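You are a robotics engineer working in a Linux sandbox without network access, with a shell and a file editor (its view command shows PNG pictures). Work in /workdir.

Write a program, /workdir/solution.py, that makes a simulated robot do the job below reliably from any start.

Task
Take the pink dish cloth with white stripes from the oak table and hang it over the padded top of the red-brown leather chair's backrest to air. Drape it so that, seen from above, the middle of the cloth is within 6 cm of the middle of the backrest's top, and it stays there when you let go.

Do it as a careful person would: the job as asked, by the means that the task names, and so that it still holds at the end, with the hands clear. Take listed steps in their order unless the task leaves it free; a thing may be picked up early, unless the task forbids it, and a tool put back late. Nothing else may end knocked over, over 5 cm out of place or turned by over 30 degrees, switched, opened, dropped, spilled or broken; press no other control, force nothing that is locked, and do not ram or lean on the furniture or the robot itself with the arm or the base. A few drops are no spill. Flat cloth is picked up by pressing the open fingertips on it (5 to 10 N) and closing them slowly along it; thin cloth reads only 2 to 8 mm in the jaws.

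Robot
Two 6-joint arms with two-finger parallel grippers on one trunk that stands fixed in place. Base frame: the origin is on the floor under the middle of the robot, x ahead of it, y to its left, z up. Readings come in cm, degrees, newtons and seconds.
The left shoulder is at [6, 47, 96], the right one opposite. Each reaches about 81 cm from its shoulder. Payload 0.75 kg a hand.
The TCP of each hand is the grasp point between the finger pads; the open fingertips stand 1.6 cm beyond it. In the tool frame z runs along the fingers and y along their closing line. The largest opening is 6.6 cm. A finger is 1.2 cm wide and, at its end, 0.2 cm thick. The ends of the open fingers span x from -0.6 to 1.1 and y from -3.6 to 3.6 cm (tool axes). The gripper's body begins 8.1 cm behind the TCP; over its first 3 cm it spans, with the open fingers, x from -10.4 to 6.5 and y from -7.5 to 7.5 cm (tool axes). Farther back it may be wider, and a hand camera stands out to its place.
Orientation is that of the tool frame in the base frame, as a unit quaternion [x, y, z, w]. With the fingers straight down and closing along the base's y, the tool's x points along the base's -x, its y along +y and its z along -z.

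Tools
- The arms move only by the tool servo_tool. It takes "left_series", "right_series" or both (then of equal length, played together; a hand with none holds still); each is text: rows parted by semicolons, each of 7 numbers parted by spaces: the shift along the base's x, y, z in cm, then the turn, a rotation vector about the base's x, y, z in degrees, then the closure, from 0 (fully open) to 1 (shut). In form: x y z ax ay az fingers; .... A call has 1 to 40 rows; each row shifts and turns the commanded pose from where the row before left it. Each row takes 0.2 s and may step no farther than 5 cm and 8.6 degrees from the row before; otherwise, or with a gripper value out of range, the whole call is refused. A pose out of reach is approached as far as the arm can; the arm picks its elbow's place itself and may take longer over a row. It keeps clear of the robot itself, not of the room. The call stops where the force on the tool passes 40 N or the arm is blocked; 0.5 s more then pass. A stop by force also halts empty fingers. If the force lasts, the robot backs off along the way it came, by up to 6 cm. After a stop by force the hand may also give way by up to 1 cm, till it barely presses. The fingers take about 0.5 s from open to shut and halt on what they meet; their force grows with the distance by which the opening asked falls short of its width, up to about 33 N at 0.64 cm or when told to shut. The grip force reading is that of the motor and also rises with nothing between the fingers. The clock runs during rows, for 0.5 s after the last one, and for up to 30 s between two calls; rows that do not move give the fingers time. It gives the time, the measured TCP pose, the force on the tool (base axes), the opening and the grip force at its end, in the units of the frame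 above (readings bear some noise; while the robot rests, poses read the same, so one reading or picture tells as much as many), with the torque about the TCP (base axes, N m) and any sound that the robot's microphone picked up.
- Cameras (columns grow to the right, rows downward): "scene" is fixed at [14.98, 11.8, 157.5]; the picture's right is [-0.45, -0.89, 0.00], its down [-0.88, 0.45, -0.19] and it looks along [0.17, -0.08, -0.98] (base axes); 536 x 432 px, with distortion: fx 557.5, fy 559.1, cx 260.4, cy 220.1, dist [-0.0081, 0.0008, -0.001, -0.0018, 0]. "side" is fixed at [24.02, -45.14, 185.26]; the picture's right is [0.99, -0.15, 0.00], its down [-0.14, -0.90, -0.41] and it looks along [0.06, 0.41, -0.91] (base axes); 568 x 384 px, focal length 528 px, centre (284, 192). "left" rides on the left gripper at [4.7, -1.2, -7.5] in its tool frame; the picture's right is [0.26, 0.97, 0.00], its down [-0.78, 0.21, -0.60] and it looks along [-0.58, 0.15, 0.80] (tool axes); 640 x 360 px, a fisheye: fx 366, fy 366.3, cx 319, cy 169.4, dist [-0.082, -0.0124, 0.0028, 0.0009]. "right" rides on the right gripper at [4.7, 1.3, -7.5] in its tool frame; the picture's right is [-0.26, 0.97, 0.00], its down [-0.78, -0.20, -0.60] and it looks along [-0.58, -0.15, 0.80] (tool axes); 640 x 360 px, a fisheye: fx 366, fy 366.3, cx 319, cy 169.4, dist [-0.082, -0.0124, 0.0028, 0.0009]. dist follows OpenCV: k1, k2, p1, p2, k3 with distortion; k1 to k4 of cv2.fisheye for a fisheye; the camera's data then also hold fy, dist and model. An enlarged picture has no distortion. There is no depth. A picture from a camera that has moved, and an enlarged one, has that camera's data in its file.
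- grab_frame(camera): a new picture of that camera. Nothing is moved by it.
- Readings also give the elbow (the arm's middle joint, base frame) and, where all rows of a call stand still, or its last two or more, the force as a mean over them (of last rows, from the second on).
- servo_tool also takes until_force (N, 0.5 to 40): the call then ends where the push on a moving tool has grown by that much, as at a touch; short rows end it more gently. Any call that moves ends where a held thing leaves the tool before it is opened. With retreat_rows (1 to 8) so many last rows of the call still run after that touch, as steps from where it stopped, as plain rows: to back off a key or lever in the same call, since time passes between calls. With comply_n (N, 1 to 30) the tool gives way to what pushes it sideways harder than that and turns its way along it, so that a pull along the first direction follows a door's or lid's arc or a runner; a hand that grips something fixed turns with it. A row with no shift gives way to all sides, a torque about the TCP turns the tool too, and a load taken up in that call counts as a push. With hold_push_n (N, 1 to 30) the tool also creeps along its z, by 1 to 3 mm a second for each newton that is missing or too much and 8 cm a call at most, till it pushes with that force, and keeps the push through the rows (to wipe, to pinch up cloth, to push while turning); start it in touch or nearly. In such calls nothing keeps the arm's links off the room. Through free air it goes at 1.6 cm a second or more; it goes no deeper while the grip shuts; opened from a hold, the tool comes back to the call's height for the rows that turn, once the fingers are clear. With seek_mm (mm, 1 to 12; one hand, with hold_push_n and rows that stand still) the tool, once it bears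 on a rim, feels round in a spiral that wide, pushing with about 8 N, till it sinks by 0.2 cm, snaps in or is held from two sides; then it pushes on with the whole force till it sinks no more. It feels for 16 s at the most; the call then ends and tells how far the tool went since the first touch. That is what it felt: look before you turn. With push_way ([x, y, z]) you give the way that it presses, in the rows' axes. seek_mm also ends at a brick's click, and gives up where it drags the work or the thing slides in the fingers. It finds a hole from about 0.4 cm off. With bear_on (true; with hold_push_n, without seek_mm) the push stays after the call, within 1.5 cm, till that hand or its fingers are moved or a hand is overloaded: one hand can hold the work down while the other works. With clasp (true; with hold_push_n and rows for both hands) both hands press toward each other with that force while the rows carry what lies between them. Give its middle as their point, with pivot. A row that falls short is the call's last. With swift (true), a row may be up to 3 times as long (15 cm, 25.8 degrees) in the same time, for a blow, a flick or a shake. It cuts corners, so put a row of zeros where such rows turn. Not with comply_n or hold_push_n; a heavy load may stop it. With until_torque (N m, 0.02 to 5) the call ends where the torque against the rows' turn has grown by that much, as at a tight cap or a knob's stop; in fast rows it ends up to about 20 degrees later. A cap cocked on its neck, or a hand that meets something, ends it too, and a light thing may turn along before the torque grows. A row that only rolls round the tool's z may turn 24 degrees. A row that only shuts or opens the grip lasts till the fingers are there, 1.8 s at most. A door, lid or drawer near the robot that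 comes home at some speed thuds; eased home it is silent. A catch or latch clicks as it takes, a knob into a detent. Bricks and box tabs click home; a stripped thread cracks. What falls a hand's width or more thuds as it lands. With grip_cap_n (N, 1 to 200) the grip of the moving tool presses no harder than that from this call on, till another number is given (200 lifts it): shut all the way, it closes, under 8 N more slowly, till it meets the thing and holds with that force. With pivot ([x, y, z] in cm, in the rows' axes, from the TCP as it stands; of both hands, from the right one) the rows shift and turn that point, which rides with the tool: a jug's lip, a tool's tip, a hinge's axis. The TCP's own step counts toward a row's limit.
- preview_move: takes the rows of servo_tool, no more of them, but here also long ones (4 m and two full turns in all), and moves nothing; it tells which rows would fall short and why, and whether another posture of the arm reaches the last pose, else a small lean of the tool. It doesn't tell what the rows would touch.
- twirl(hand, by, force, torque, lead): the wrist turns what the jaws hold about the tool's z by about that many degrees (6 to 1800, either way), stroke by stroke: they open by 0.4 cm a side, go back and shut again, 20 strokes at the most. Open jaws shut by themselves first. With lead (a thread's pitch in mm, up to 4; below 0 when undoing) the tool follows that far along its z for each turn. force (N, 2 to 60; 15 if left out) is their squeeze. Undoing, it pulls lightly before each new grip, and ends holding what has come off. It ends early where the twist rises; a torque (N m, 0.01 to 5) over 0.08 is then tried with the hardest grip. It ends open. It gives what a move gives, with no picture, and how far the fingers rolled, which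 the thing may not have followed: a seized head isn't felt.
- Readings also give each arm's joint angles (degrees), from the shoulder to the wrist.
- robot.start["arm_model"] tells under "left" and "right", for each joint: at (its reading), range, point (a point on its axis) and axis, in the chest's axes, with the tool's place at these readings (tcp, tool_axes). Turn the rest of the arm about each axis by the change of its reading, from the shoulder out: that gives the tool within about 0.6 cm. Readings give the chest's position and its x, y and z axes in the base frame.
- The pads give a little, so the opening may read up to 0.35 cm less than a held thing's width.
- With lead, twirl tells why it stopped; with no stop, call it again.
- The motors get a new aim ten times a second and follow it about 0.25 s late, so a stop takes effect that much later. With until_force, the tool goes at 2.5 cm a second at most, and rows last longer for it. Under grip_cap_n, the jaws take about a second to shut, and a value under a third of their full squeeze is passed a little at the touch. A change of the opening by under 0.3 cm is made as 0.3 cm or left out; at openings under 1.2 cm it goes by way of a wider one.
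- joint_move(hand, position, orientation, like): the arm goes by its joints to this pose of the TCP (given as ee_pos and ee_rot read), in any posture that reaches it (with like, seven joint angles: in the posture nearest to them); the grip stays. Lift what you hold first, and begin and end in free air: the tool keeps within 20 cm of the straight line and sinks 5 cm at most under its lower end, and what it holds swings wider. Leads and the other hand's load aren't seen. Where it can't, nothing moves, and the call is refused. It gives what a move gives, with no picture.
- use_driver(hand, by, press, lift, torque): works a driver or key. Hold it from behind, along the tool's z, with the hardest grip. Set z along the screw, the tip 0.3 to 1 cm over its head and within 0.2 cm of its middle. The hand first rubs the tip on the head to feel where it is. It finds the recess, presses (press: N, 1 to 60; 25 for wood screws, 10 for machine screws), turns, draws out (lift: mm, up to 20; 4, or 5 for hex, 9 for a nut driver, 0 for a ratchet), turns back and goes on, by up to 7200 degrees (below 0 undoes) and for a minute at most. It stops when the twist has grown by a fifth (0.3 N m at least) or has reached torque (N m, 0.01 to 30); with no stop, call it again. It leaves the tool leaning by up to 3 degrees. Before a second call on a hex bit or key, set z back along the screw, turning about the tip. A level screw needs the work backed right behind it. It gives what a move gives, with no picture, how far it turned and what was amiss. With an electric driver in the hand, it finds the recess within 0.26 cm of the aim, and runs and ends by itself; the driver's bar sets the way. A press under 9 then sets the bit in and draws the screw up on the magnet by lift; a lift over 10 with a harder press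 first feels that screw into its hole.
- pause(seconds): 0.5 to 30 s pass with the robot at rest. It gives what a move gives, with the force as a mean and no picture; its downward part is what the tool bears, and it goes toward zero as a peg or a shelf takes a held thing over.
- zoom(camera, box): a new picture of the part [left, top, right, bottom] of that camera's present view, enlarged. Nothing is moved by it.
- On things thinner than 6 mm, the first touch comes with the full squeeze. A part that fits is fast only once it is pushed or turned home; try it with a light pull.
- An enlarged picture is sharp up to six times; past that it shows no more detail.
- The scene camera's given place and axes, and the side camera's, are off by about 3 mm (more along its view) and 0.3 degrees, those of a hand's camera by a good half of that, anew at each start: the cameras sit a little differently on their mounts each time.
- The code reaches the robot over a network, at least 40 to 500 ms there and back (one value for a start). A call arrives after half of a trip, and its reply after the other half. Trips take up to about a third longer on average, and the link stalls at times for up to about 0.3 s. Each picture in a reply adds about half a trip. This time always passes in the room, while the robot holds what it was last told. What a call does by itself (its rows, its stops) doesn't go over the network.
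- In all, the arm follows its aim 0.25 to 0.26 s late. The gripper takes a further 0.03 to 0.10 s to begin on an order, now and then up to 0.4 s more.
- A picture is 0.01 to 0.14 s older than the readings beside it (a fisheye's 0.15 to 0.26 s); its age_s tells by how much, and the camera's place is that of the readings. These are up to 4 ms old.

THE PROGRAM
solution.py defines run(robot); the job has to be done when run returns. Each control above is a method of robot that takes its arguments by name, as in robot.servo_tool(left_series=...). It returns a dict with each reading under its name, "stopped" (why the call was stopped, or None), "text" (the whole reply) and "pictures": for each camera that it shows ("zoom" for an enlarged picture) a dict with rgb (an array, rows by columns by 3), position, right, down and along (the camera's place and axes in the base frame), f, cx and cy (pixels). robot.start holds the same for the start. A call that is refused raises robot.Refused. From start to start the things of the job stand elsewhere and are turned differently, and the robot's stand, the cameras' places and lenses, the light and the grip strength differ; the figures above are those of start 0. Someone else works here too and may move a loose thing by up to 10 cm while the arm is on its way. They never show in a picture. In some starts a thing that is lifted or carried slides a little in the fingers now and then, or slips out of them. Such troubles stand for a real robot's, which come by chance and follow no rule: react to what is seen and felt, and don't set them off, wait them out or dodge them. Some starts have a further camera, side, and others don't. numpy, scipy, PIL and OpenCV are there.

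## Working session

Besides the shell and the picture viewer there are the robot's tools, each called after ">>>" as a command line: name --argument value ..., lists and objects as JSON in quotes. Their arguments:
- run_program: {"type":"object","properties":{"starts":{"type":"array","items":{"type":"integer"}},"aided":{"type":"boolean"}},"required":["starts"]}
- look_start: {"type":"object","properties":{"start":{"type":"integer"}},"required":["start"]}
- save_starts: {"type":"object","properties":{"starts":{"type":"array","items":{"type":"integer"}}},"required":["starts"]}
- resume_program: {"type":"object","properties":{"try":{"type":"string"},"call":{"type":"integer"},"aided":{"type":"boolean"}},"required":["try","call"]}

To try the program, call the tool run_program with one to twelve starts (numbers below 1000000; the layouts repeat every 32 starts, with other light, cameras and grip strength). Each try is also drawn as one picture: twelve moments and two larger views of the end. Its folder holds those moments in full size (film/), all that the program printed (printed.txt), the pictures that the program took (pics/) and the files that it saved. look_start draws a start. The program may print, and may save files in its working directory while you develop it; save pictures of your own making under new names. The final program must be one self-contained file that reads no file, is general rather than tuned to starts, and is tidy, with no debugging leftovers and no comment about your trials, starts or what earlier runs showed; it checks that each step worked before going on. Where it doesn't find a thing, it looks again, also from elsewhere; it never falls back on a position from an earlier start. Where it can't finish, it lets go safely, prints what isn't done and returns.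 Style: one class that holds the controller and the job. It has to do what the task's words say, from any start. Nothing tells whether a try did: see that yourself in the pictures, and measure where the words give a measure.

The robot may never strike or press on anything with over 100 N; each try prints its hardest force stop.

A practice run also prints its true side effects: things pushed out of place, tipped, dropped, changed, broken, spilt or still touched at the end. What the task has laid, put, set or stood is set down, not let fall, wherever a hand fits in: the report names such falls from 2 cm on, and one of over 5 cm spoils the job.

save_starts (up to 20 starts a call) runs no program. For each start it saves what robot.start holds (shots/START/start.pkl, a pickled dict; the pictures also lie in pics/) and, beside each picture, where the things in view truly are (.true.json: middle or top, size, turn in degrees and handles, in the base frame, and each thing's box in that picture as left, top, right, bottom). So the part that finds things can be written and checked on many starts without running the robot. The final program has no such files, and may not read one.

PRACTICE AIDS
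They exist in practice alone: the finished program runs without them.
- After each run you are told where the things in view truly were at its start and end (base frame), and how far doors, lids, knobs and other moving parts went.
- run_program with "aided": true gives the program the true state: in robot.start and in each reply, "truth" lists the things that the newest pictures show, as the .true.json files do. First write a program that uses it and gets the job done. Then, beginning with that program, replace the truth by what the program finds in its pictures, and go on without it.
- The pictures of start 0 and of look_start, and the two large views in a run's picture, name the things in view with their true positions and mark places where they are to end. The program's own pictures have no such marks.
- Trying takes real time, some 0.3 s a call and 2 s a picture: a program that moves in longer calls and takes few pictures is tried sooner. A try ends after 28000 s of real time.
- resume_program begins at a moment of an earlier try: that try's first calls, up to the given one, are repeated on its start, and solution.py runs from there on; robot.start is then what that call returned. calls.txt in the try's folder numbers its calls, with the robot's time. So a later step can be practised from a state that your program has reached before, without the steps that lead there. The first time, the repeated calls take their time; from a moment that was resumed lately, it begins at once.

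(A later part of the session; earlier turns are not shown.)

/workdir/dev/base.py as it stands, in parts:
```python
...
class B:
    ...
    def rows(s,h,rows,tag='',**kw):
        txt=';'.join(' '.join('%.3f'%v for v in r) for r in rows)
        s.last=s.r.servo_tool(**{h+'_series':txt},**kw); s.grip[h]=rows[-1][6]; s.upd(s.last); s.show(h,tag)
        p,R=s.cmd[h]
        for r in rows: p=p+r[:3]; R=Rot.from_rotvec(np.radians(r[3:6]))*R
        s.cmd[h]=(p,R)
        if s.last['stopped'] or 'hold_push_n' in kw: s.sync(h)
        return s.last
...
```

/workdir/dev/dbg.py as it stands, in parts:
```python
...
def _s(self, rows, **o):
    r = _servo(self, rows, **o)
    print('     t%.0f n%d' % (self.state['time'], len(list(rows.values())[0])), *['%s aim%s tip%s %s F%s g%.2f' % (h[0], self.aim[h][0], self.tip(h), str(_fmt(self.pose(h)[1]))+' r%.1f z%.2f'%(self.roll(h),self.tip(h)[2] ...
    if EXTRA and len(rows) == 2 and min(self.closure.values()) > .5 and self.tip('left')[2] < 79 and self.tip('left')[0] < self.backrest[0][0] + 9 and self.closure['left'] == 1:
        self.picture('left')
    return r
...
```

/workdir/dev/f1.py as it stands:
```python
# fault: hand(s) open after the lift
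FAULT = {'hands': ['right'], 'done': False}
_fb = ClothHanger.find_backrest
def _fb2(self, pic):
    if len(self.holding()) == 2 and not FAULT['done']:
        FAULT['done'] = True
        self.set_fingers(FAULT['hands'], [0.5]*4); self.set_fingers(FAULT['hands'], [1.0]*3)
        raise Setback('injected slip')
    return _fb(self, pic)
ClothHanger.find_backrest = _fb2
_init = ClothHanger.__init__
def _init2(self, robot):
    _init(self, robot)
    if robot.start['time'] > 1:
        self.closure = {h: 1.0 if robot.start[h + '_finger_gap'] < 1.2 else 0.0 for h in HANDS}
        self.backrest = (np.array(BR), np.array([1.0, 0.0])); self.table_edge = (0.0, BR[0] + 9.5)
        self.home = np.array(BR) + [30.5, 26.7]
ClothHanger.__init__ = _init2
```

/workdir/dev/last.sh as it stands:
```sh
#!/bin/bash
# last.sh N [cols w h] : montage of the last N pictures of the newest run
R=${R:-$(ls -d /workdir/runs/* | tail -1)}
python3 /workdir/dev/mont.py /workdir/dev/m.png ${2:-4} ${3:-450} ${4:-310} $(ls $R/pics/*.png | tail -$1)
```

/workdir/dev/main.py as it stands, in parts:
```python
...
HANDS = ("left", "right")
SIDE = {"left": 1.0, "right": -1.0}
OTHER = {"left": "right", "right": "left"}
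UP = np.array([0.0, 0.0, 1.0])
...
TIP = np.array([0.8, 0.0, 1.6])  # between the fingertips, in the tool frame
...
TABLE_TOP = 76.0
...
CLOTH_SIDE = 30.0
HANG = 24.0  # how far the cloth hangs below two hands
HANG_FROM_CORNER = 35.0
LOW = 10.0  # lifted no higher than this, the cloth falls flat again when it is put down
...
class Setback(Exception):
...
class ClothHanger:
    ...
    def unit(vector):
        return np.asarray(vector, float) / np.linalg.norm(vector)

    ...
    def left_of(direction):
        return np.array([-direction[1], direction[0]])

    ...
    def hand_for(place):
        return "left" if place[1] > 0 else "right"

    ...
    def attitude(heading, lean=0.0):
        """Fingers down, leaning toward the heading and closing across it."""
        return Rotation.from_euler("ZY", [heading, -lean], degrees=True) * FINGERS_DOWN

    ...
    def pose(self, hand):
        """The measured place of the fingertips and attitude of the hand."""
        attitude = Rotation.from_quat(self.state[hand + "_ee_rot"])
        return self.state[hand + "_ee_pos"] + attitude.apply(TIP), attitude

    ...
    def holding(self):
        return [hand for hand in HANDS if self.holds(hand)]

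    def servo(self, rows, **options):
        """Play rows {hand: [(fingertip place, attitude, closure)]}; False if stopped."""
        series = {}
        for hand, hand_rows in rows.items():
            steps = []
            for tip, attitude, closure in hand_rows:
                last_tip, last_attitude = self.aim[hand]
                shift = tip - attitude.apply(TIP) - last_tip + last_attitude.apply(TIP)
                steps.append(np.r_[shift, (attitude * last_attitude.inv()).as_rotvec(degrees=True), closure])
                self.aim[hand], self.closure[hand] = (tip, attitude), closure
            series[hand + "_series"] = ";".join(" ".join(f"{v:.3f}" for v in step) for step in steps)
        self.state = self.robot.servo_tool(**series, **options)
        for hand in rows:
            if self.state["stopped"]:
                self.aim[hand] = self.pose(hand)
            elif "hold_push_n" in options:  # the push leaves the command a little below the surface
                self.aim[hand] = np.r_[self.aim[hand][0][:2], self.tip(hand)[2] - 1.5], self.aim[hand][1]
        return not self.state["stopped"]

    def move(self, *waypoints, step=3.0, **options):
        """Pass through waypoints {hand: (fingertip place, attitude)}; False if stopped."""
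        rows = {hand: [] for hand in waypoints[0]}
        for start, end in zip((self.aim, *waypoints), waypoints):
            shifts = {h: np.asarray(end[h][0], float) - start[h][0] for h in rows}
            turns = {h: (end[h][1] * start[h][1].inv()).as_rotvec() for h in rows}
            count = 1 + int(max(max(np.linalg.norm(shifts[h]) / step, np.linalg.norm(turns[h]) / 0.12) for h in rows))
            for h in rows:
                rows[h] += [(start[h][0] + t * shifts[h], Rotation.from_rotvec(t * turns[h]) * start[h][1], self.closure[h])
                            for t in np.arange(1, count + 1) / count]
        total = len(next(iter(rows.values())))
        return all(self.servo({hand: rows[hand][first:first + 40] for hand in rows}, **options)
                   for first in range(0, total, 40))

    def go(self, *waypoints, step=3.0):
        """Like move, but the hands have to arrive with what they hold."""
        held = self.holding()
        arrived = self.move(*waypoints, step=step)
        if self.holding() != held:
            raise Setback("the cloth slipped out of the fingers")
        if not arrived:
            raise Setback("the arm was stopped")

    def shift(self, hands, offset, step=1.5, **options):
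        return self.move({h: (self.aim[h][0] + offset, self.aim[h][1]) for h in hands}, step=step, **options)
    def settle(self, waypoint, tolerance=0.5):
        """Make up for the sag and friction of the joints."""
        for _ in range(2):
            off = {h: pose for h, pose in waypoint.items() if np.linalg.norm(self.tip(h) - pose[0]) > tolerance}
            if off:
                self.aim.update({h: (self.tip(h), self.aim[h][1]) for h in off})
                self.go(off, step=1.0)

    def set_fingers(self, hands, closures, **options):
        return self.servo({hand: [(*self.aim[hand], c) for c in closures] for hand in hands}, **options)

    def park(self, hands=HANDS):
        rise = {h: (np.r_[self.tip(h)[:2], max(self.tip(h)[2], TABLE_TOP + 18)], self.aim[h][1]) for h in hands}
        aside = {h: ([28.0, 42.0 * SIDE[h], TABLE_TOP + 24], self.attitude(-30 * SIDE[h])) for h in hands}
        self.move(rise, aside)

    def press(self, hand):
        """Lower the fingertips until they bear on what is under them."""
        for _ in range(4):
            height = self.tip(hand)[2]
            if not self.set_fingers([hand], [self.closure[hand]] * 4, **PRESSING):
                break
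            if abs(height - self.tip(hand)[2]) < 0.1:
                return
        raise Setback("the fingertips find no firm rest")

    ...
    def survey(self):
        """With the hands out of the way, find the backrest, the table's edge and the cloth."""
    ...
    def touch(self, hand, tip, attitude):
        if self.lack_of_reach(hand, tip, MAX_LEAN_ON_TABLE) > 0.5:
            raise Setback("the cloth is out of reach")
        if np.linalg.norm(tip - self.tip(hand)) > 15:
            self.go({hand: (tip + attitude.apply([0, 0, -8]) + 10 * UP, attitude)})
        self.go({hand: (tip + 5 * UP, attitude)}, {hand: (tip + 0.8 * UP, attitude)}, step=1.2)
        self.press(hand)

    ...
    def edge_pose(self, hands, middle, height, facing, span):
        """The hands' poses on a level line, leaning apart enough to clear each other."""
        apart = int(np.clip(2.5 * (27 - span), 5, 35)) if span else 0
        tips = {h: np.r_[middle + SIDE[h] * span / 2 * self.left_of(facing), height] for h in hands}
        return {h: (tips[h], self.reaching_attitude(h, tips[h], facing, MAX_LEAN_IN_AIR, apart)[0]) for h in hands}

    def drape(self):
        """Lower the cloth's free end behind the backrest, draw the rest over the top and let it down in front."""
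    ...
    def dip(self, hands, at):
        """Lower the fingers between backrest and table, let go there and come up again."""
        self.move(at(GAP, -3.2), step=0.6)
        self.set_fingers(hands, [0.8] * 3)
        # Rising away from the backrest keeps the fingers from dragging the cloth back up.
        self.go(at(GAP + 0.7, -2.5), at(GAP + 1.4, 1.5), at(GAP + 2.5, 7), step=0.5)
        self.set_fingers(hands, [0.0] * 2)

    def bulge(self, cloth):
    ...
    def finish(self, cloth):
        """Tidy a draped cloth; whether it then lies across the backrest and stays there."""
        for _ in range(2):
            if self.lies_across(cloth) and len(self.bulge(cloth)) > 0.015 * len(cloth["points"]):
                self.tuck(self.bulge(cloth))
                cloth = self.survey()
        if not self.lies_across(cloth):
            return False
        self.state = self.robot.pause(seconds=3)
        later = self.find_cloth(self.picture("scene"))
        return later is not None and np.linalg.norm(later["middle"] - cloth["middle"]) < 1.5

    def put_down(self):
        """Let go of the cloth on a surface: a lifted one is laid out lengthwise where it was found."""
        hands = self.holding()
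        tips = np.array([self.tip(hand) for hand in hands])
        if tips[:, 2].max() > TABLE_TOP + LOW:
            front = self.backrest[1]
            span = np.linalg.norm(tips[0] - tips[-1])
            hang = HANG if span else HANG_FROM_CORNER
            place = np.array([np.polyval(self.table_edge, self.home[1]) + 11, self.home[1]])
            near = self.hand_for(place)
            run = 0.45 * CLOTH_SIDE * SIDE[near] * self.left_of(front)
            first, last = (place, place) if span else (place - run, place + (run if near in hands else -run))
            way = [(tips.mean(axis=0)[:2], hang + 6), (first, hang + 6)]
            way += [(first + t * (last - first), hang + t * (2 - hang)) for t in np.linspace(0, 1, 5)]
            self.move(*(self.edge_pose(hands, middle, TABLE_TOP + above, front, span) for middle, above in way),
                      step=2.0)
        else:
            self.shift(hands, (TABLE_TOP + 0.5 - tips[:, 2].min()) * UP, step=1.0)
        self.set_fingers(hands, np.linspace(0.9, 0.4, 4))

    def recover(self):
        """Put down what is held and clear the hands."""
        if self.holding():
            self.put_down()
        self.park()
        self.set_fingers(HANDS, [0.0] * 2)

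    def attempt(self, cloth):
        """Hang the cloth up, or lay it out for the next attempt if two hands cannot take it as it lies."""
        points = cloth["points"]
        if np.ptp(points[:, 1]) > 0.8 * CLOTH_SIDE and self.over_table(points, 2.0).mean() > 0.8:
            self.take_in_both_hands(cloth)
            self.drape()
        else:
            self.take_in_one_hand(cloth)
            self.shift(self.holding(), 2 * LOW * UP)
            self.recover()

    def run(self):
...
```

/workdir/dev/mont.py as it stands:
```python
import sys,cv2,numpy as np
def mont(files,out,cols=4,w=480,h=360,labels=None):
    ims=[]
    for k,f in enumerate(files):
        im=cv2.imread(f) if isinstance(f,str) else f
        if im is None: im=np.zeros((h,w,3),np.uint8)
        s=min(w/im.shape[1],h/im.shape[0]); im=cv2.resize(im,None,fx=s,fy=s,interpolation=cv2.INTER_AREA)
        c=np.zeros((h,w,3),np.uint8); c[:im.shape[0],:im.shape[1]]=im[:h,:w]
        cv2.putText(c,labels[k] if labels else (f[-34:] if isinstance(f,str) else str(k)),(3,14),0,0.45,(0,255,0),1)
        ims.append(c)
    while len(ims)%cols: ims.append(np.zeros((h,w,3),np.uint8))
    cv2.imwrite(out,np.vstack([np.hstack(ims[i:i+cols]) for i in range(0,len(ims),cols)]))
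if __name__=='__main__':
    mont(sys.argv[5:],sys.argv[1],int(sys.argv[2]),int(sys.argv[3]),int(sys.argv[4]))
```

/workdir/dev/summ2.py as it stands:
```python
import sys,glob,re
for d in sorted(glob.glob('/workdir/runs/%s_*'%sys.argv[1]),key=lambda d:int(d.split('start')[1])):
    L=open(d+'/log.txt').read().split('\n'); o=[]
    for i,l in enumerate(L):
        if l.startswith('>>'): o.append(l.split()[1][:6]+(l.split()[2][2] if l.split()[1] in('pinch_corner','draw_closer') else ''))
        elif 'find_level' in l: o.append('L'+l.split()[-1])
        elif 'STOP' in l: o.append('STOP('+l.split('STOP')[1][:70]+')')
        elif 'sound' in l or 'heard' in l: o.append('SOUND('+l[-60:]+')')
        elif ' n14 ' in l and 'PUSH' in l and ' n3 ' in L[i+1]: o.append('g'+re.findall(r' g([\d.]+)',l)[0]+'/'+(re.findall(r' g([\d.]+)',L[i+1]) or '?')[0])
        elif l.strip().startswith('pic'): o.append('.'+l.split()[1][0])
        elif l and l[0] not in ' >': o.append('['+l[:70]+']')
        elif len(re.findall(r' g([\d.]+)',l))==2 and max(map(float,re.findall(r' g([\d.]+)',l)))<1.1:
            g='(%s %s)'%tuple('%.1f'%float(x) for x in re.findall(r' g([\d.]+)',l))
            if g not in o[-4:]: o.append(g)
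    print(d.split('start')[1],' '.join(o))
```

>>> resume_program --try "018_start11" --call 27

```text
start 11: the program ran to its end; ended at 71 s after 9 calls; force stops 0; side effects: none; picture: runs/025_start11/film.png
truly, at the start (base frame, cm): dish cloth middle [56.9, 21.9, 76.1], its own corners [[72.8, 37.4, 76.1], [42.5, 37.7, 76.1], [41.7, 7.3, 76.1], [71.9, 7.1, 76.1]], 100% lying open; leather chair middle [41.7, -5.0, 38.2], turned 90.0 degrees; glue pack middle [56.4, -29.0, 81.7], turned -65.0 degrees; plastic tub middle [57.9, -34.0, 79.8], turned -90.0 degrees; masking tape roll middle [58.7, -35.8, 79.4], turned -90.0 degrees; paper sheet middle [44.3, -14.1, 76.0], its own corners [[36.0, -29.3, 76.0], [54.0, -28.5, 76.0], [52.7, 1.1, 76.0], [34.7, 0.4, 76.0]], 100% lying open; small speaker middle [72.0, -40.8, 81.5], turned -90.0 degrees; yellow toy truck tipper bed middle [72.6, 0.9, 80.6], turned to -0.0 degrees (shut 0.0, open 55.0); silver tinsel bag middle [79.4, -31.4, 81.7]; rear wheels middle [72.3, 3.0, 77.7], turned to -0.0 degrees (shut 0.0, open 360.0); toy truck middle [72.9, -1.0, 80.4], turned -82.0 degrees; cleaner bottle middle [81.1, -20.1, 84.0], turned -80.0 degrees; front wheels middle [73.5, -5.5, 77.7], turned to -0.0 degrees (shut 0.0, open 360.0)
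truly, at the end (base frame, cm): dish cloth middle [54.7, 31.1, 77.1], its own corners [[60.9, 34.7, 76.1], [54.7, 46.4, 76.1], [58.1, 21.9, 76.1], [55.0, 15.9, 76.1]], 33% lying open; leather chair middle [41.7, -5.0, 38.2], turned 90.0 degrees; paper sheet middle [44.3, -14.1, 76.0], its own corners [[36.0, -29.3, 76.0], [54.0, -28.5, 76.0], [52.7, 1.1, 76.0], [34.7, 0.4, 76.0]], 100% lying open; yellow toy truck tipper bed middle [72.6, 0.9, 80.6], turned to -0.0 degrees (shut 0.0, open 55.0); rear wheels middle [72.3, 3.0, 77.7], turned to -0.0 degrees (shut 0.0, open 360.0); toy truck middle [72.9, -1.0, 80.4], turned -82.0 degrees; front wheels middle [73.5, -5.5, 77.7], turned to -0.0 degrees (shut 0.0, open 360.0); glue pack middle [56.4, -29.0, 81.7], turned -65.0 degrees
truly, parts that move: yellow toy truck tipper bed turns from 0 (shut) to 55 (open) degrees: -0 at the start, -0 to -0 on the way, -0 at the end; rear wheels turns from 0 (shut) to 360 (open) degrees: -0 at the start, -0 to -0 on the way, -0 at the end; front wheels turns from 0 (shut) to 360 (open) degrees: -0 at the start, -0 to -0 on the way, -0 at the end
TEXT None ['right hand out of reach, approached as far as the arm can: row 6 (row 6: the arm is stretched; short by 0.7 cm and 0.0 degrees)', "left jo
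TEXT None ["right joints allow a turn about the tool's z of: [200.0, -150.0]"]
TEXT None ["right joints allow a turn about the tool's z of: [200.0, -150.0]"]
Setback: injected slip
TEXT None ['left hand out of reach, approached as far as the arm can: row 8 (row 8: the arm is stretched; short by 1.6 cm and 3.0 degrees)', "left joi
TEXT None ["left joints allow a turn about the tool's z of: [60.0, -290.0]"]
TEXT None ["left joints allow a turn about the tool's z of: [60.0, -290.0]"]
TEXT None ['right hand out of reach, approached as far as the arm can: row 1 (row 1: the arm is stretched; short by 2.8 cm and 0.0 degrees)', "left jo
TEXT None ["left joints allow a turn about the tool's z of: [60.0, -290.0]", "right joints allow a turn about the tool's z of: [200.0, -150.0]"]
Traceback (most recent call last):
<run_path>.Setback: injected slip
During handling of the above exception, another exception occurred:
Traceback (most recent call last):
RuntimeError
```

```bash
cd /workdir && R=$(ls -d runs/* | tail -1); grep "TEXT\| t[0-9]" $R/log.txt | cut -c1-600
```

```text
     t58 n25 l aim[ 28.  42. 100.] tip[46.8 33.2 91.5] [-90.0, -0.0, -7.0] r-7.0 z91.51 F[-2. -0. -9.] g0.19 r aim[ 28. -42. 100.] tip[46.1  9.2 91.4] [72.0, -34.0, 5.0] r4.2 z91.35 F[-8. -8.  1.] g0.22  
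TEXT None ['right hand out of reach, approached as far as the arm can: row 6 (row 6: the arm is stretched; short by 0.7 cm and 0.0 degrees)', "left joints allow a turn about the tool's z of: [100.0, -240.0]", "right joints allow a turn about the tool's z of: [200.0, -150.0]"]
     t59 n4 r aim[ 28. -42. 100.] tip[46.2  9.2 91.3] [72.0, -34.0, 5.0] r4.2 z91.34 F[-4. -5.  2.] g3.32  
TEXT None ["right joints allow a turn about the tool's z of: [200.0, -150.0]"]
     t61 n3 r aim[ 28. -42. 100.] tip[46.1  9.2 91.3] [72.0, -34.0, 5.0] r4.2 z91.32 F[-4. -4.  1.] g0.00  
TEXT None ["right joints allow a turn about the tool's z of: [200.0, -150.0]"]
     t63 n40 l aim[46.9 18.6 98.6] tip[ 56.9  28.5 101.8] [-113.0, -6.0, 1.0] r0.7 z101.83 F[-15.   4.  -4.] g0.19  
TEXT None ['left hand out of reach, approached as far as the arm can: row 8 (row 8: the arm is stretched; short by 1.6 cm and 3.0 degrees)', "left joints allow a turn about the tool's z of: [80.0, -260.0]"]
     t67 n15 l aim[46.9 35.5 78. ] tip[56.9 45.3 81.9] [-114.0, -4.0, 0.0] r0.4 z81.89 F[ 6. -1.  6.] g0.19  
TEXT None ["left joints allow a turn about the tool's z of: [60.0, -290.0]"]
     t69 n4 l aim[46.9 35.5 78. ] tip[56.7 45.3 81.4] [-114.0, -4.0, 0.0] r0.1 z81.45 F[ 2. -1.  4.] g4.00  
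TEXT None ["left joints allow a turn about the tool's z of: [60.0, -290.0]"]
     t70 n38 l aim[ 28.  42. 100.] tip[56.9 45.8 82.1] [-114.0, -4.0, -0.0] r-0.1 z82.06 F[-22.  -0.   0.] g4.00 r aim[ 28. -42. 100.] tip[46.2  9.1 91.2] [72.0, -34.0, 5.0] r4.2 z91.20 F[-2. -0.  4.] g0.00  
TEXT None ['right hand out of reach, approached as far as the arm can: row 1 (row 1: the arm is stretched; short by 2.8 cm and 0.0 degrees)', "left joints allow a turn about the tool's z of: [60.0, -290.0]", "right joints allow a turn about the tool's z of: [200.0, -150.0]"]
     t71 n2 l aim[ 28.  42. 100.] tip[57.  45.8 82.2] [-114.0, -4.0, -0.0] r-0.2 z82.20 F[-22.  -1.   1.] g6.60 r aim[ 28. -42. 100.] tip[46.2  9.1 91.1] [72.0, -34.0, 5.0] r4.2 z91.14 F[ 0. -0.  2.] g6.60  
TEXT None ["left joints allow a turn about the tool's z of: [60.0, -290.0]", "right joints allow a turn about the tool's z of: [200.0, -150.0]"]
```

```bash
cd /workdir && python3 - <<'E'
s=open('dev/main.py').read()
old=s[s.index("    def servo("):s.index("    def move(")]
new='''    def servo(self, rows, **options):
        """Play rows {hand: [(fingertip place, attitude, closure)]}; False if they were cut short."""
        series = {}
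        for hand, hand_rows in rows.items():
            steps = []
            for (last_tip, last_attitude, *_), (tip, attitude, closure) in zip([self.aim[hand], *hand_rows], hand_rows):
                shift = tip - attitude.apply(TIP) - last_tip + last_attitude.apply(TIP)
                steps.append(np.r_[shift, (attitude * last_attitude.inv()).as_rotvec(degrees=True), closure])
            series[hand + "_series"] = ";".join(" ".join(f"{v:.3f}" for v in step) for step in steps)
        self.state = self.robot.servo_tool(**series, **options)
        cut_short = self.state["stopped"] or "out of reach" in self.state["text"]
        for hand, hand_rows in rows.items():
            tip, attitude, self.closure[hand] = hand_rows[-1]
            if "hold_push_n" in options:  # the push leaves the command a little below the surface
                tip = np.r_[tip[:2], self.tip(hand)[2] - 1.5]
            self.aim[hand] = self.pose(hand) if cut_short else (tip, attitude)
        return not cut_short

'''
s=s.replace(old,new)
s=s.replace('''        if self.holding() != held:
            raise Setback("the cloth slipped out of the fingers")
        if not arrived:
            raise Setback("the arm was stopped")
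''','''        if self.holding() != held:
            self.aim.update({h: self.pose(h) for h in waypoints[0]})
            raise Setback("the cloth slipped out of the fingers")
        if not arrived:
            raise Setback("the arm was stopped short")
''')
old=s[s.index("    def park("):s.index("    def press(")]
new='''    def park(self, hands=HANDS):
        """Raise the hands, bring them in front of their shoulders and open them."""
        aside = {h: ([28.0, 42.0 * SIDE[h], TABLE_TOP + 24], self.attitude(-30 * SIDE[h])) for h in hands}
        rise = {}
        for hand in hands:
            tip = self.tip(hand) + 4 * self.unit(self.shoulder[hand] - self.tip(hand))
            rise[hand] = np.r_[tip[:2], max(tip[2], TABLE_TOP + 18)], self.aim[hand][1]
        self.go(rise, aside)
        self.settle(aside, 2.0)
        if any(self.closure[hand] for hand in hands):
            self.set_fingers(hands, [0.0] * 2)

'''
s=s.replace(old,new)
old=s[s.index("    def recover("):s.index("    def attempt(")]
s=s.replace(old,"")
s=s.replace('''            self.shift(self.holding(), 2 * LOW * UP)
            self.recover()
''','''            self.shift(self.holding(), 2 * LOW * UP)
''').replace("Hang the cloth up, or lay it out for the next attempt if two hands cannot take it as it lies.","Hang the cloth up or, if two hands cannot take it as it lies, lift it to be laid out.")
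s=s.replace('''                cloth = self.survey()
                if not self.lies''','''                if self.holding():
                    self.put_down()
                cloth = self.survey()
                if not self.lies''').replace("                self.recover()\n","")
s=s.replace('''step=0.5)
        self.set_fingers(hands, [0.0] * 2)
''','''step=0.5)
''')
open('dev/main.py','w').write(s)
d=open('dev/dbg.py').read().replace("if 'sound' in l or 'heard' in l])","if 'sound' in l or 'heard' in l or not (l.startswith(('left_','right_','chest','time')) or 'joints allow' in l)])")
open('dev/dbg.py','w').write(d)
open('dev/f1.py','a').write('''_r0 = ClothHanger.run
def _r1(self):
    if len(self.holding()) == 2:
        try: self.drape()
        except Setback as e: print(e)
    FAULT['done'] = FAULT['done'] or self.state['time'] > 1
    _r0(self)
ClothHanger.run = _r1
''')
E
grep -h "out of reach" runs/018_*/log.txt | head; (cat dev/main.py dev/dbg.py dev/f1.py; echo "BR=[26.37,-4.75]") > solution.py
```

```text
(no output)
```

>>> resume_program --try "018_start11" --call 27 --aided true

```text
start 11: the program ran to its end; ended at 183 s after 70 calls; force stops 1, the hardest at 40 N; side effects: none; picture: runs/026_start11/film.png
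truly, at the start (base frame, cm): dish cloth middle [56.9, 21.9, 76.1], its own corners [[72.8, 37.4, 76.1], [42.5, 37.7, 76.1], [41.7, 7.3, 76.1], [71.9, 7.1, 76.1]], 100% lying open; leather chair middle [41.7, -5.0, 38.2], turned 90.0 degrees; glue pack middle [56.4, -29.0, 81.7], turned -65.0 degrees; plastic tub middle [57.9, -34.0, 79.8], turned -90.0 degrees; masking tape roll middle [58.7, -35.8, 79.4], turned -90.0 degrees; paper sheet middle [44.3, -14.1, 76.0], its own corners [[36.0, -29.3, 76.0], [54.0, -28.5, 76.0], [52.7, 1.1, 76.0], [34.7, 0.4, 76.0]], 100% lying open; small speaker middle [72.0, -40.8, 81.5], turned -90.0 degrees; yellow toy truck tipper bed middle [72.6, 0.9, 80.6], turned to -0.0 degrees (shut 0.0, open 55.0); silver tinsel bag middle [79.4, -31.4, 81.7]; rear wheels middle [72.3, 3.0, 77.7], turned to -0.0 degrees (shut 0.0, open 360.0); toy truck middle [72.9, -1.0, 80.4], turned -82.0 degrees; cleaner bottle middle [81.1, -20.1, 84.0], turned -80.0 degrees; front wheels middle [73.5, -5.5, 77.7], turned to -0.0 degrees (shut 0.0, open 360.0)
truly, at the end (base frame, cm): dish cloth middle [47.8, 14.1, 77.9], its own corners [[53.1, 19.0, 76.1], [46.1, 19.8, 78.0], [47.7, 4.0, 76.1], [45.9, 13.6, 76.1]], 23% lying open; leather chair middle [41.7, -5.0, 38.2], turned 90.0 degrees; glue pack middle [56.4, -29.0, 81.7], turned -65.0 degrees; masking tape roll middle [58.7, -35.8, 79.4], turned -90.0 degrees; plastic tub middle [57.9, -34.0, 79.8], turned -90.0 degrees; paper sheet middle [44.3, -14.1, 76.0], its own corners [[36.0, -29.3, 76.0], [54.0, -28.5, 76.0], [52.7, 1.1, 76.0], [34.7, 0.4, 76.0]], 100% lying open
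truly, parts that move: yellow toy truck tipper bed turns from 0 (shut) to 55 (open) degrees: -0 at the start, -0 to -0 on the way, -0 at the end; rear wheels turns from 0 (shut) to 360 (open) degrees: -0 at the start, -0 to -0 on the way, -0 at the end; front wheels turns from 0 (shut) to 360 (open) degrees: -0 at the start, -0 to -0 on the way, -0 at the end
injected slip
Setback: the arm was stopped short
Setback: the arm was stopped short
Setback: the arm was stopped short
Setback: the arm was stopped short
Setback: the arm was stopped short
Setback: the arm was stopped short
Not done: the cloth is not hung over the backrest; the arm was stopped short
```

```bash
cd /workdir && R=$(ls -d runs/* | tail -1); echo $R; python3 dev/summ2.py 026; grep -o " g[0-9.]* \(PUSH\)\? .\{12,\}" $R/log.txt | grep -v "aim" | cut -c7-120 | sed 's/[0-9.]\+/N/g' | sort | uniq -c; bash dev/last.sh 12 4 400 270
```

```text
runs/026_start11
11 drape (0.2 0.2) .s [injected slip] put_do STOP( stopped in row 31 (left hand): the force on the tool passed its limit) survey .s .l .l take_i [Setback: the arm was stopped short] survey .s .l .l take_i [Setback: the arm was stopped short] survey .s .l .l take_i [Setback: the arm was stopped short] survey .s .l .l take_i [Setback: the arm was stopped short] survey .s .l .l take_i [Setback: the arm was stopped short] survey .s .l .l take_i [Setback: the arm was stopped short] survey .s .l .l [Not done: the cloth is not hung over the backrest; the arm was stopped]
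      6    left hand out of reach, approached as far as the arm can: row N (row N: the arm is stretched; short by N cm
     38    stops so far: N, the hardest at N N
      1   STOP stopped in row N (left hand): the force on the tool passed its limit at N N (the readings are from after 
```

View /workdir/dev/m.png

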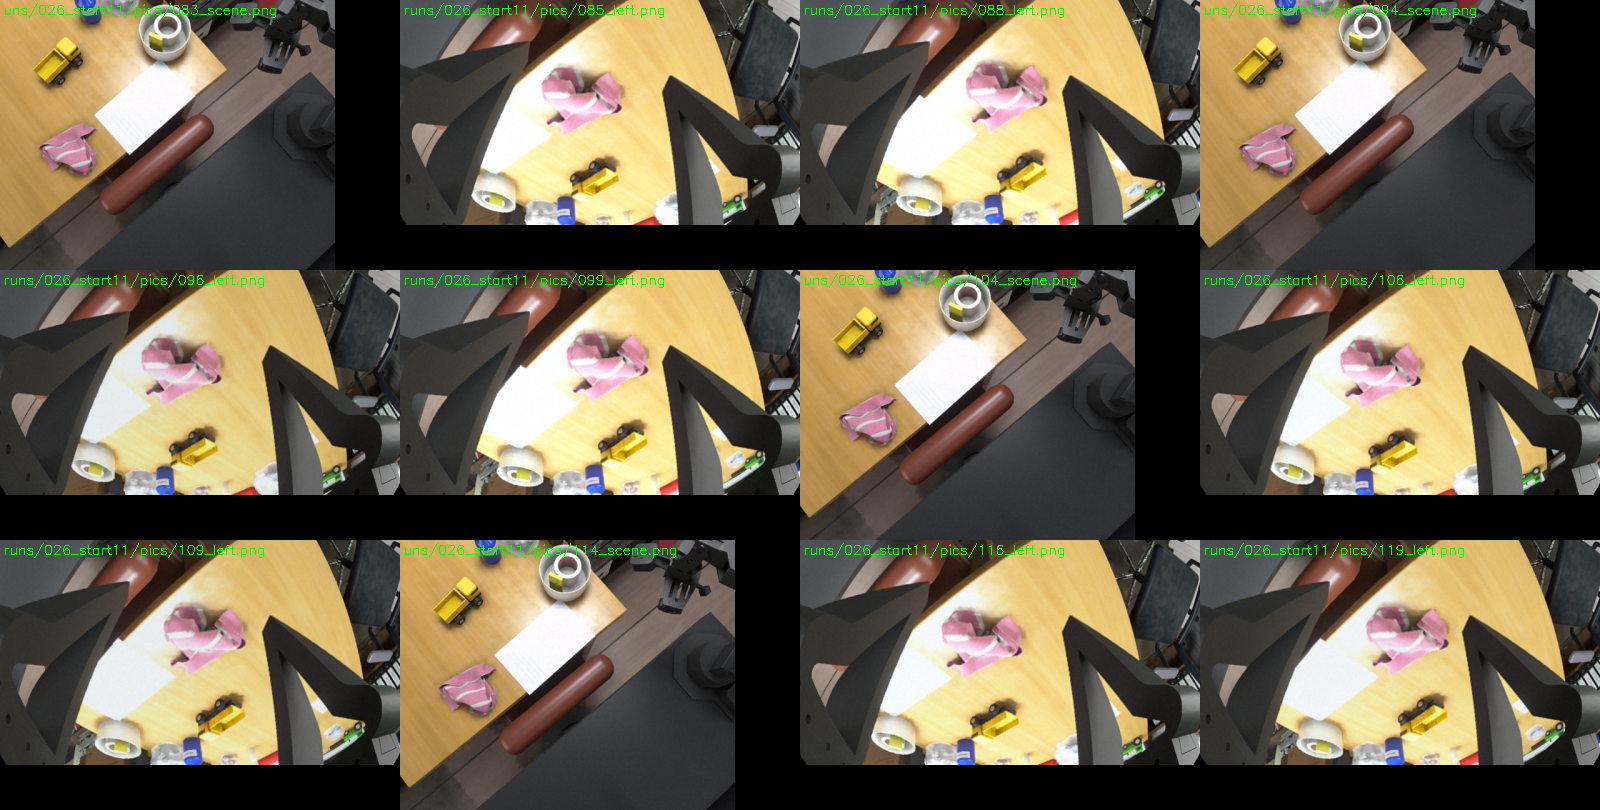

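```bash
cd /workdir && head -28 runs/026_start11/log.txt | grep -v "pic left\|find_" | cut -c1-330
```

```text
>> drape []
     t61 n24 l aim[ 47.3  32.5 106.5] tip[ 47.3  32.6 104.4] [-91.0, -10.0, -3.0] r-2.9 z104.40 F[ -7.   2. -10.] g0.19 r aim[ 46.6  10.2 106.5] tip[ 46.5  10.2 101.1] [70.0, -51.0, 3.0] r1.8 z101.07 F[ 6.  7. -5.] g0.22  
     pic scene [47.3, 23.1, 92.8] [[46.9, 38.3, 80.1], [46.1, 35.7, 101.9], [44.8, 8.3, 98.8], [48.3, 11.3, 76.4]]
     t63 n4 r aim[ 46.6  10.2 106.5] tip[ 46.6  10.2 101.6] [70.0, -52.0, 3.0] r1.7 z101.55 F[-2. -1. -8.] g3.32  
     t64 n3 r aim[ 46.6  10.2 106.5] tip[ 46.6  10.2 101.6] [70.0, -52.0, 3.0] r1.7 z101.61 F[-0.  1. -8.] g0.00  
injected slip
>> put_down []
     t71 n40 l aim[ 46.9  15.2 104.8] tip[ 46.9  15.2 104.8] [-88.0, -8.0, 2.0] r2.0 z104.83 F[-22.  17. -13.] g0.19  STOP stopped in row 31 (left hand): the force on the tool passed its limit at 40 N (the readings are from after the stops so far: 1, the hardest at 40 N stopped in row 31 (left hand): the force on the tool passed
     t73 n4 l aim[ 46.9  15.2 104.8] tip[ 46.9  15.2 105. ] [-88.0, -8.0, 2.0] r2.1 z105.04 F[-17.  14. -11.] g3.98   stops so far: 1, the hardest at 40 N
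>> survey []
     t78 n21 l aim[ 28.  42. 100.] tip[ 28.2  41.5 100.4] [-30.0, 0.0, 0.0] r0.3 z100.40 F[13. -4.  3.] g3.98 r aim[ 28. -42. 100.] tip[ 27.4 -41.8  95.3] [30.0, 5.0, 2.0] r1.7 z95.31 F[14.  4.  1.] g0.00   stops so far: 1, the hardest at 40 N
     t79 n5 r aim[ 28. -42. 100.] tip[ 27.7 -42.1  99.5] [29.0, 6.0, 2.0] r1.9 z99.54 F[ 2.  1. -9.] g0.00   stops so far: 1, the hardest at 40 N
     t81 n2 l aim[ 28.  42. 100.] tip[ 28.2  41.6 100.4] [-30.0, 0.0, 0.0] r0.2 z100.35 F[12. -4.  2.] g6.58 r aim[ 28. -42. 100.] tip[ 27.8 -42.1  99.6] [29.0, 6.0, 2.0] r1.9 z99.64 F[ 2.  2. -9.] g6.60   stops so far: 1, the hardest at 40 N
     pic scene [47.8, 14.1, 77.9] [[53.1, 19.0, 76.1], [46.1, 19.8, 78.0], [47.7, 4.0, 76.1], [45.9, 13.6, 76.1]]
     t83 n5 l aim[ 27.4  29.8 108. ] tip[ 27.2  30.  108.3] [-52.0, -0.0, 1.0] r0.7 z108.34 F[ -9.   8. -10.] g6.58   stops so far: 1, the hardest at 40 N
     t85 n7 l aim[ 28.  42. 100.] tip[ 28.   41.8 100.6] [-30.0, 0.0, 0.0] r0.5 z100.58 F[ 9. -2.  7.] g6.58   stops so far: 1, the hardest at 40 N
     t87 n6 l aim[ 25.9  27.2 108. ] tip[ 26.   27.5 108.2] [-58.0, -1.0, 1.0] r0.7 z108.21 F[ -9.   8. -11.] g6.58   stops so far: 1, the hardest at 40 N
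     t89 n7 l aim[ 28.  42. 100.] tip[ 28.1  41.6 100.5] [-30.0, -0.0, 1.0] r0.5 z100.52 F[ 8. -3.  6.] g6.58   stops so far: 1, the hardest at 40 N
   survey = {'middle': [43.37, 9.82], 'area': 196.75, 'flat': False, 'inward': [0.99, -0.16]}
>> take_in_one_hand [{'middle': [43.37, 9.82], 'area': 196.75, 'flat': False, 'inward': [0.99, -0.16]}]
     t93 n15 l aim[46.4  4.4 93.9] tip[46.4  4.4 93.9] [-86.0, -7.0, 0.0] r0.0 z93.95 F[-9. 12. -2.] g6.58   left hand out of reach, approached as far as the arm can: row 15 (row 15: the arm is stretched; short by 0.6 cm and 1.0 degrees) stops so far: 1, the hardest at 40 N
Setback: the arm was stopped short
```

```bash
cd /workdir && python3 - <<'E'
s=open('dev/main.py').read()
old=s[s.index("    def park("):s.index("    def press(")]
new='''    def overhead(self, hand, tip):
        """A place well above this one, drawn toward the shoulder so that it stays in reach."""
        x, y, z = tip + 5 * self.unit(self.shoulder[hand] - tip)
        return np.array([x, y, max(z, TABLE_TOP + 18)])

    def park(self, hands=HANDS):
        """Raise the hands, bring them in front of their shoulders and open them."""
        aside = {h: ([28.0, 42.0 * SIDE[h], TABLE_TOP + 24], self.attitude(-30 * SIDE[h])) for h in hands}
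        self.go({h: (self.overhead(h, self.tip(h)), self.aim[h][1]) for h in hands}, aside)
        self.settle(aside, 2.0)
        if any(self.closure[hand] for hand in hands):
            self.set_fingers(hands, [0.0] * 2)

'''
s=s.replace(old,new)
s=s.replace("self.go({hand: (tip + attitude.apply([0, 0, -8]) + 10 * UP, attitude)})","self.go({hand: (self.overhead(hand, tip), attitude)})")
old=s[s.index("    def put_down("):s.index("    def attempt(")]
new='''    def lay_out(self, hands):
        """Lower the hanging cloth where it was found; from one hand, trail it along the table's edge."""
        tips = np.array([self.tip(hand)[:2] for hand in hands])
        front, span, hang = self.backrest[1], np.linalg.norm(tips[0] - tips[-1]), HANG
        first = last = np.array([np.polyval(self.table_edge, self.home[1]) + 10, self.home[1]])
        if len(hands) == 1:
            self.park([OTHER[hands[0]]])
            near, hang = self.hand_for(first), HANG_FROM_CORNER
            trail = 0.45 * CLOTH_SIDE * SIDE[near] * self.left_of(front)
            first, last = first - trail, first + (trail if near in hands else -trail)
        way = [(tips.mean(axis=0), hang + 6), (first, hang + 6)]
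        way += [(first + t * (last - first), hang + t * (2 - hang)) for t in np.linspace(0, 1, 5)]
        self.move(*(self.edge_pose(hands, middle, TABLE_TOP + above, front, span) for middle, above in way), step=2.0)

    def put_down(self):
        """Rest the held cloth on a surface and let go of it."""
        hands = self.holding()
        if max(self.tip(hand)[2] for hand in hands) > TABLE_TOP + LOW:
            self.lay_out(hands)
        self.shift(hands, min(TABLE_TOP + 1.5 - min(self.tip(hand)[2] for hand in hands), 0) * UP, step=1.0)
        self.set_fingers(hands, np.linspace(0.9, 0.6, 4))

'''
s=s.replace(old,new)
open('dev/main.py','w').write(s)
d=open('dev/dbg.py').read().replace("'chest','time'","'chest','time','stop'")
open('dev/dbg.py','w').write(d)
d=open('dev/summ2.py').read().replace("        elif 'sound'","        elif 'out of reach,' in l: o.append('REACH')\n        elif 'sound'").replace("l.split()[1][:6]+","l.split()[1].replace('take_in_','')[:6]+")
open('dev/summ2.py','w').write(d)
E
(cat dev/main.py dev/dbg.py dev/f1.py; echo "BR=[26.37,-4.75]") > solution.py
```

```text
(no output)
```

>>> resume_program --try "018_start11" --call 27 --aided true

```text
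start 11: the program ran to its end; ended at 398 s after 181 calls; force stops 1, the hardest at 40 N; side effects: none; picture: runs/027_start11/film.png
truly, at the start (base frame, cm): dish cloth middle [56.9, 21.9, 76.1], its own corners [[72.8, 37.4, 76.1], [42.5, 37.7, 76.1], [41.7, 7.3, 76.1], [71.9, 7.1, 76.1]], 100% lying open; leather chair middle [41.7, -5.0, 38.2], turned 90.0 degrees; glue pack middle [56.4, -29.0, 81.7], turned -65.0 degrees; plastic tub middle [57.9, -34.0, 79.8], turned -90.0 degrees; masking tape roll middle [58.7, -35.8, 79.4], turned -90.0 degrees; paper sheet middle [44.3, -14.1, 76.0], its own corners [[36.0, -29.3, 76.0], [54.0, -28.5, 76.0], [52.7, 1.1, 76.0], [34.7, 0.4, 76.0]], 100% lying open; small speaker middle [72.0, -40.8, 81.5], turned -90.0 degrees; yellow toy truck tipper bed middle [72.6, 0.9, 80.6], turned to -0.0 degrees (shut 0.0, open 55.0); silver tinsel bag middle [79.4, -31.4, 81.7]; rear wheels middle [72.3, 3.0, 77.7], turned to -0.0 degrees (shut 0.0, open 360.0); toy truck middle [72.9, -1.0, 80.4], turned -82.0 degrees; cleaner bottle middle [81.1, -20.1, 84.0], turned -80.0 degrees; front wheels middle [73.5, -5.5, 77.7], turned to -0.0 degrees (shut 0.0, open 360.0)
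truly, at the end (base frame, cm): dish cloth middle [45.1, 21.6, 77.6], its own corners [[51.1, 20.5, 76.1], [43.4, 36.4, 78.2], [50.4, 16.0, 76.5], [42.0, 8.3, 76.1]], 26% lying open; leather chair middle [41.7, -5.0, 38.2], turned 90.0 degrees; glue pack middle [56.4, -29.0, 81.7], turned -65.0 degrees; masking tape roll middle [58.7, -35.8, 79.4], turned -90.0 degrees; plastic tub middle [57.9, -34.0, 79.8], turned -90.0 degrees; paper sheet middle [44.3, -14.1, 76.0], its own corners [[36.0, -29.3, 76.0], [54.0, -28.5, 76.0], [52.7, 1.1, 76.0], [34.7, 0.4, 76.0]], 100% lying open
truly, parts that move: yellow toy truck tipper bed turns from 0 (shut) to 55 (open) degrees: -0 at the start, -0 to -0 on the way, -0 at the end; rear wheels turns from 0 (shut) to 360 (open) degrees: -0 at the start, -0 to -0 on the way, -0 at the end; front wheels turns from 0 (shut) to 360 (open) degrees: -0 at the start, -0 to -0 on the way, -0 at the end
injected slip
Setback: the arm was stopped short
Setback: there is no room on the cloth for the fingertips
Setback: there is no room on the cloth for the fingertips
Setback: there is no room on the cloth for the fingertips
Setback: there is no room on the cloth for the fingertips
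Setback: there is no room on the cloth for the fingertips
Not done: the cloth is not hung over the backrest; there is no room on the cloth for the fingertips
```

```bash
cd /workdir && python3 dev/summ2.py 027; bash dev/last.sh 12 4 400 270
```

```text
11 drape (0.2 0.2) .s [injected slip] put_do survey .s .l .l both_h .l .l pinch_r L-6.0 .r .r .r g0.37/0.37 .l .l pinch_l L-2.26 .l .l STOP( stopped in row 12 (left hand): the held thing left the tool; the comm) drape (0.5 0.3) .s STOP( stopped in row 2 (right hand): the force on the tool passed its limit) [Setback: the arm was stopped short] put_do (0.5 0.3) survey .s .l .l both_h .l .l pinch_r L-0.01 .r [Setback: there is no room on the cloth for the fingertips] survey .s .l .l both_h .l .l pinch_r L0.06 .r [Setback: there is no room on the cloth for the fingertips] survey .s .l .l both_h .l .l pinch_r L-0.18 .r [Setback: there is no room on the cloth for the fingertips] survey .s .l .l both_h .l .l pinch_r L0.05 .r [Setback: there is no room on the cloth for the fingertips] survey .s .l .l both_h .l .l pinch_r L-0.07 .r [Setback: there is no room on the cloth for the fingertips] survey .s .l .l [Not done: the cloth is not hung over the backrest; there is no room on]
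```

View /workdir/dev/m.png

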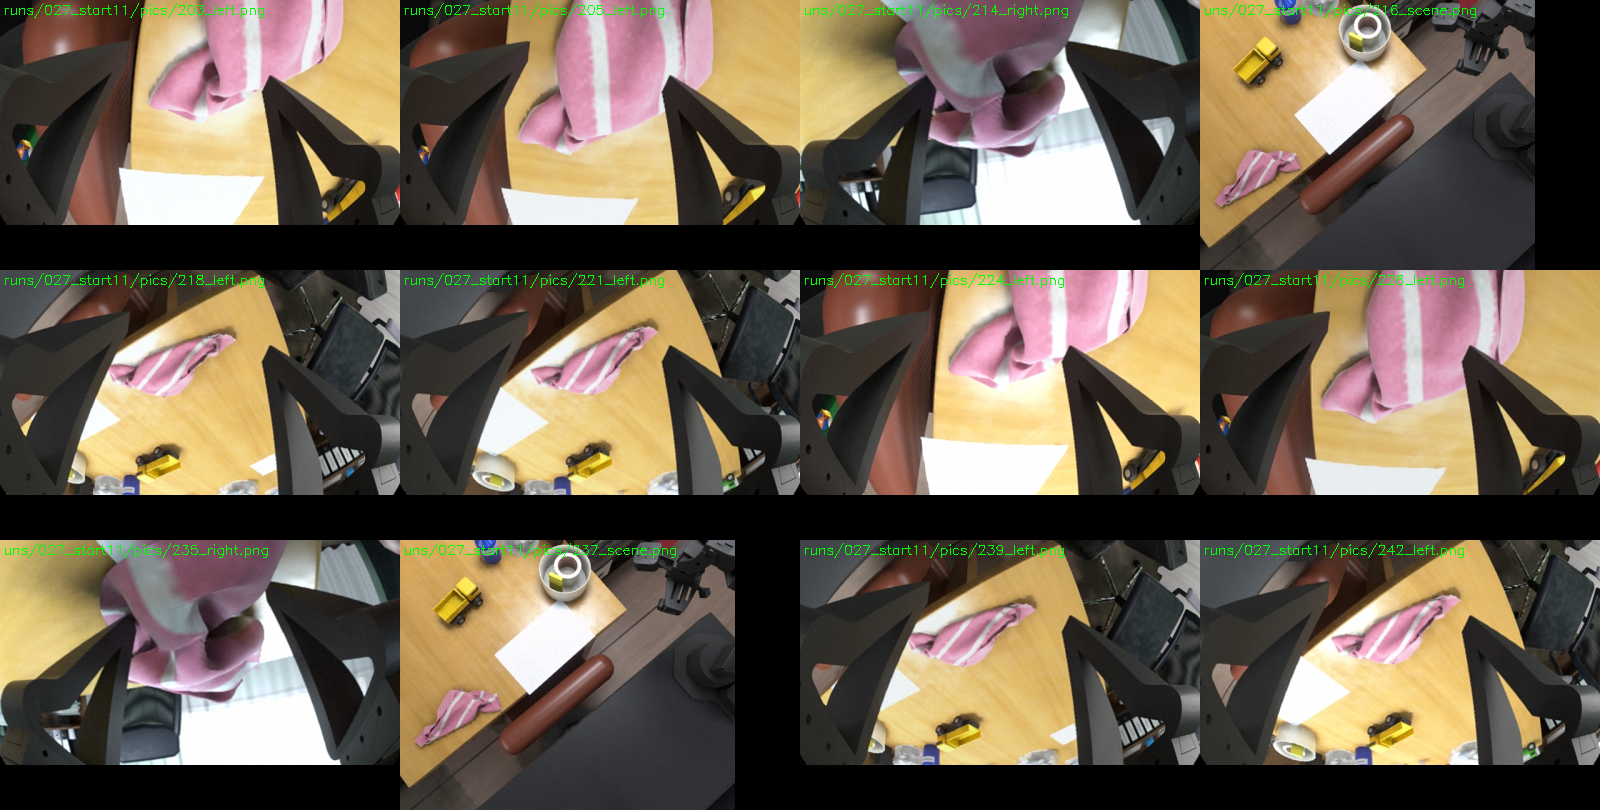

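```bash
cd /workdir && grep -B3 -A14 "held thing left" runs/027_start11/log.txt | cut -c1-300; ls runs/027_start11/pics/*.png | head -16 > /tmp/l; python3 dev/mont.py dev/m.png 4 400 260 $(cat /tmp/l)
```

```text
     t172 n4 l aim[43.9 27.  74.8] tip[44.  27.  76.3] [-90.0, -0.0, -0.0] r-0.1 z76.32 F[ 3.  1. 10.] g6.60 PUSH 
     pic left [41.3, 20.1, 77.0] [[49.0, 21.7, 76.1], [42.5, 34.6, 78.5], [47.3, 11.8, 76.4], [39.0, 10.0, 76.1]]
   plan_grip = [[43.51, 26.81, 76.0], [-90.0, 0.0, 0.0]]
     t175 n14 l aim[43.5 26.9 76.3] tip[43.5 26.9 76.3] [-90.0, -0.0, -5.0] r-5.4 z76.26 F[-4.  2.  2.] g0.75 PUSH STOP stopped in row 12 (left hand): the held thing left the tool; the commanded pose is now the measured one
     t177 n3 l aim[43.5 26.9 76.3] tip[43.6 26.8 76.3] [-90.0, -0.0, -5.0] r-5.2 z76.26 F[-4.  2.  1.] g0.48  
>> drape []
     t183 n27 l aim[ 43.3  26.3 106.5] tip[ 44.   26.2 105.1] [-115.0, -36.0, -2.0] r-1.9 z105.10 F[-1.  0. -9.] g0.46 r aim[ 37.3  14.9 106.5] tip[ 35.2  17.2 105.9] [63.0, -50.0, 1.0] r0.4 z105.85 F[12. 27.  4.] g0.34  
     pic scene [40.2, 21.7, 104.4] [[44.4, 22.0, 95.2], [45.7, 33.5, 100.6], [38.9, 15.5, 98.2], [36.5, 14.3, 102.7]]
   find_backrest = [[26.25, -4.75], [1.0, 0.0]]
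     t184 n15 l aim[ 44.   26.  105.2] tip[ 44.   26.  105.2] [-115.0, -36.0, -2.0] r-1.9 z105.19 F[-2. -1. -1.] g0.46 r aim[ 35.4  17.1 106. ] tip[ 35.4  17.1 106. ] [63.0, -51.0, 1.0] r0.4 z106.03 F[ 9. 17.  9.] g0.34  STOP stopped in row 2 (right hand): the force on the tool passed its limit at 4
Setback: the arm was stopped short
>> put_down []
     t190 n24 l aim[45.9 28.2 78. ] tip[45.7 28.2 79. ] [-92.0, -35.0, 1.0] r1.2 z79.01 F[ 5. -1.  5.] g0.46 r aim[45.9 15.7 78. ] tip[45.5 15.3 79.3] [68.0, -52.0, 1.0] r0.3 z79.34 F[3. 2. 5.] g0.34  
     t191 n2 l aim[45.9 28.2 76.5] tip[45.7 28.2 77.4] [-92.0, -35.0, 2.0] r1.2 z77.37 F[ 4. -2.  6.] g0.46 r aim[45.9 15.7 76.5] tip[45.4 15.1 77.3] [68.0, -51.0, 1.0] r0.5 z77.25 F[-15. -18.   9.] g0.34  
     t198 n4 l aim[45.9 28.2 76.5] tip[45.6 28.4 77.2] [-91.0, -35.0, 1.0] r1.0 z77.16 F[-0. -1.  5.] g2.65 r aim[45.9 15.7 76.5] tip[45.4 15.2 77.2] [68.0, -51.0, 1.0] r0.5 z77.24 F[-4. -6.  4.] g2.64  
>> survey []
     t204 n26 l aim[ 28.  42. 100.] tip[ 28.1  42.  100.4] [-31.0, 1.0, 0.0] r0.3 z100.44 F[12. -1.  1.] g2.65 r aim[ 28. -42. 100.] tip[ 28.  -41.8 101.5] [30.0, -1.0, 1.0] r0.7 z101.46 F[11.  4.  3.] g2.64  
     t205 n2 l aim[ 28.  42. 100.] tip[ 28.   42.1 100.5] [-31.0, 1.0, 1.0] r0.6 z100.50 F[14. -2.  4.] g6.54 r aim[ 28. -42. 100.] tip[ 28.  -42.1 101.4] [30.0, -1.0, 0.0] r0.3 z101.44 F[13.  3.  3.] g6.60  
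```

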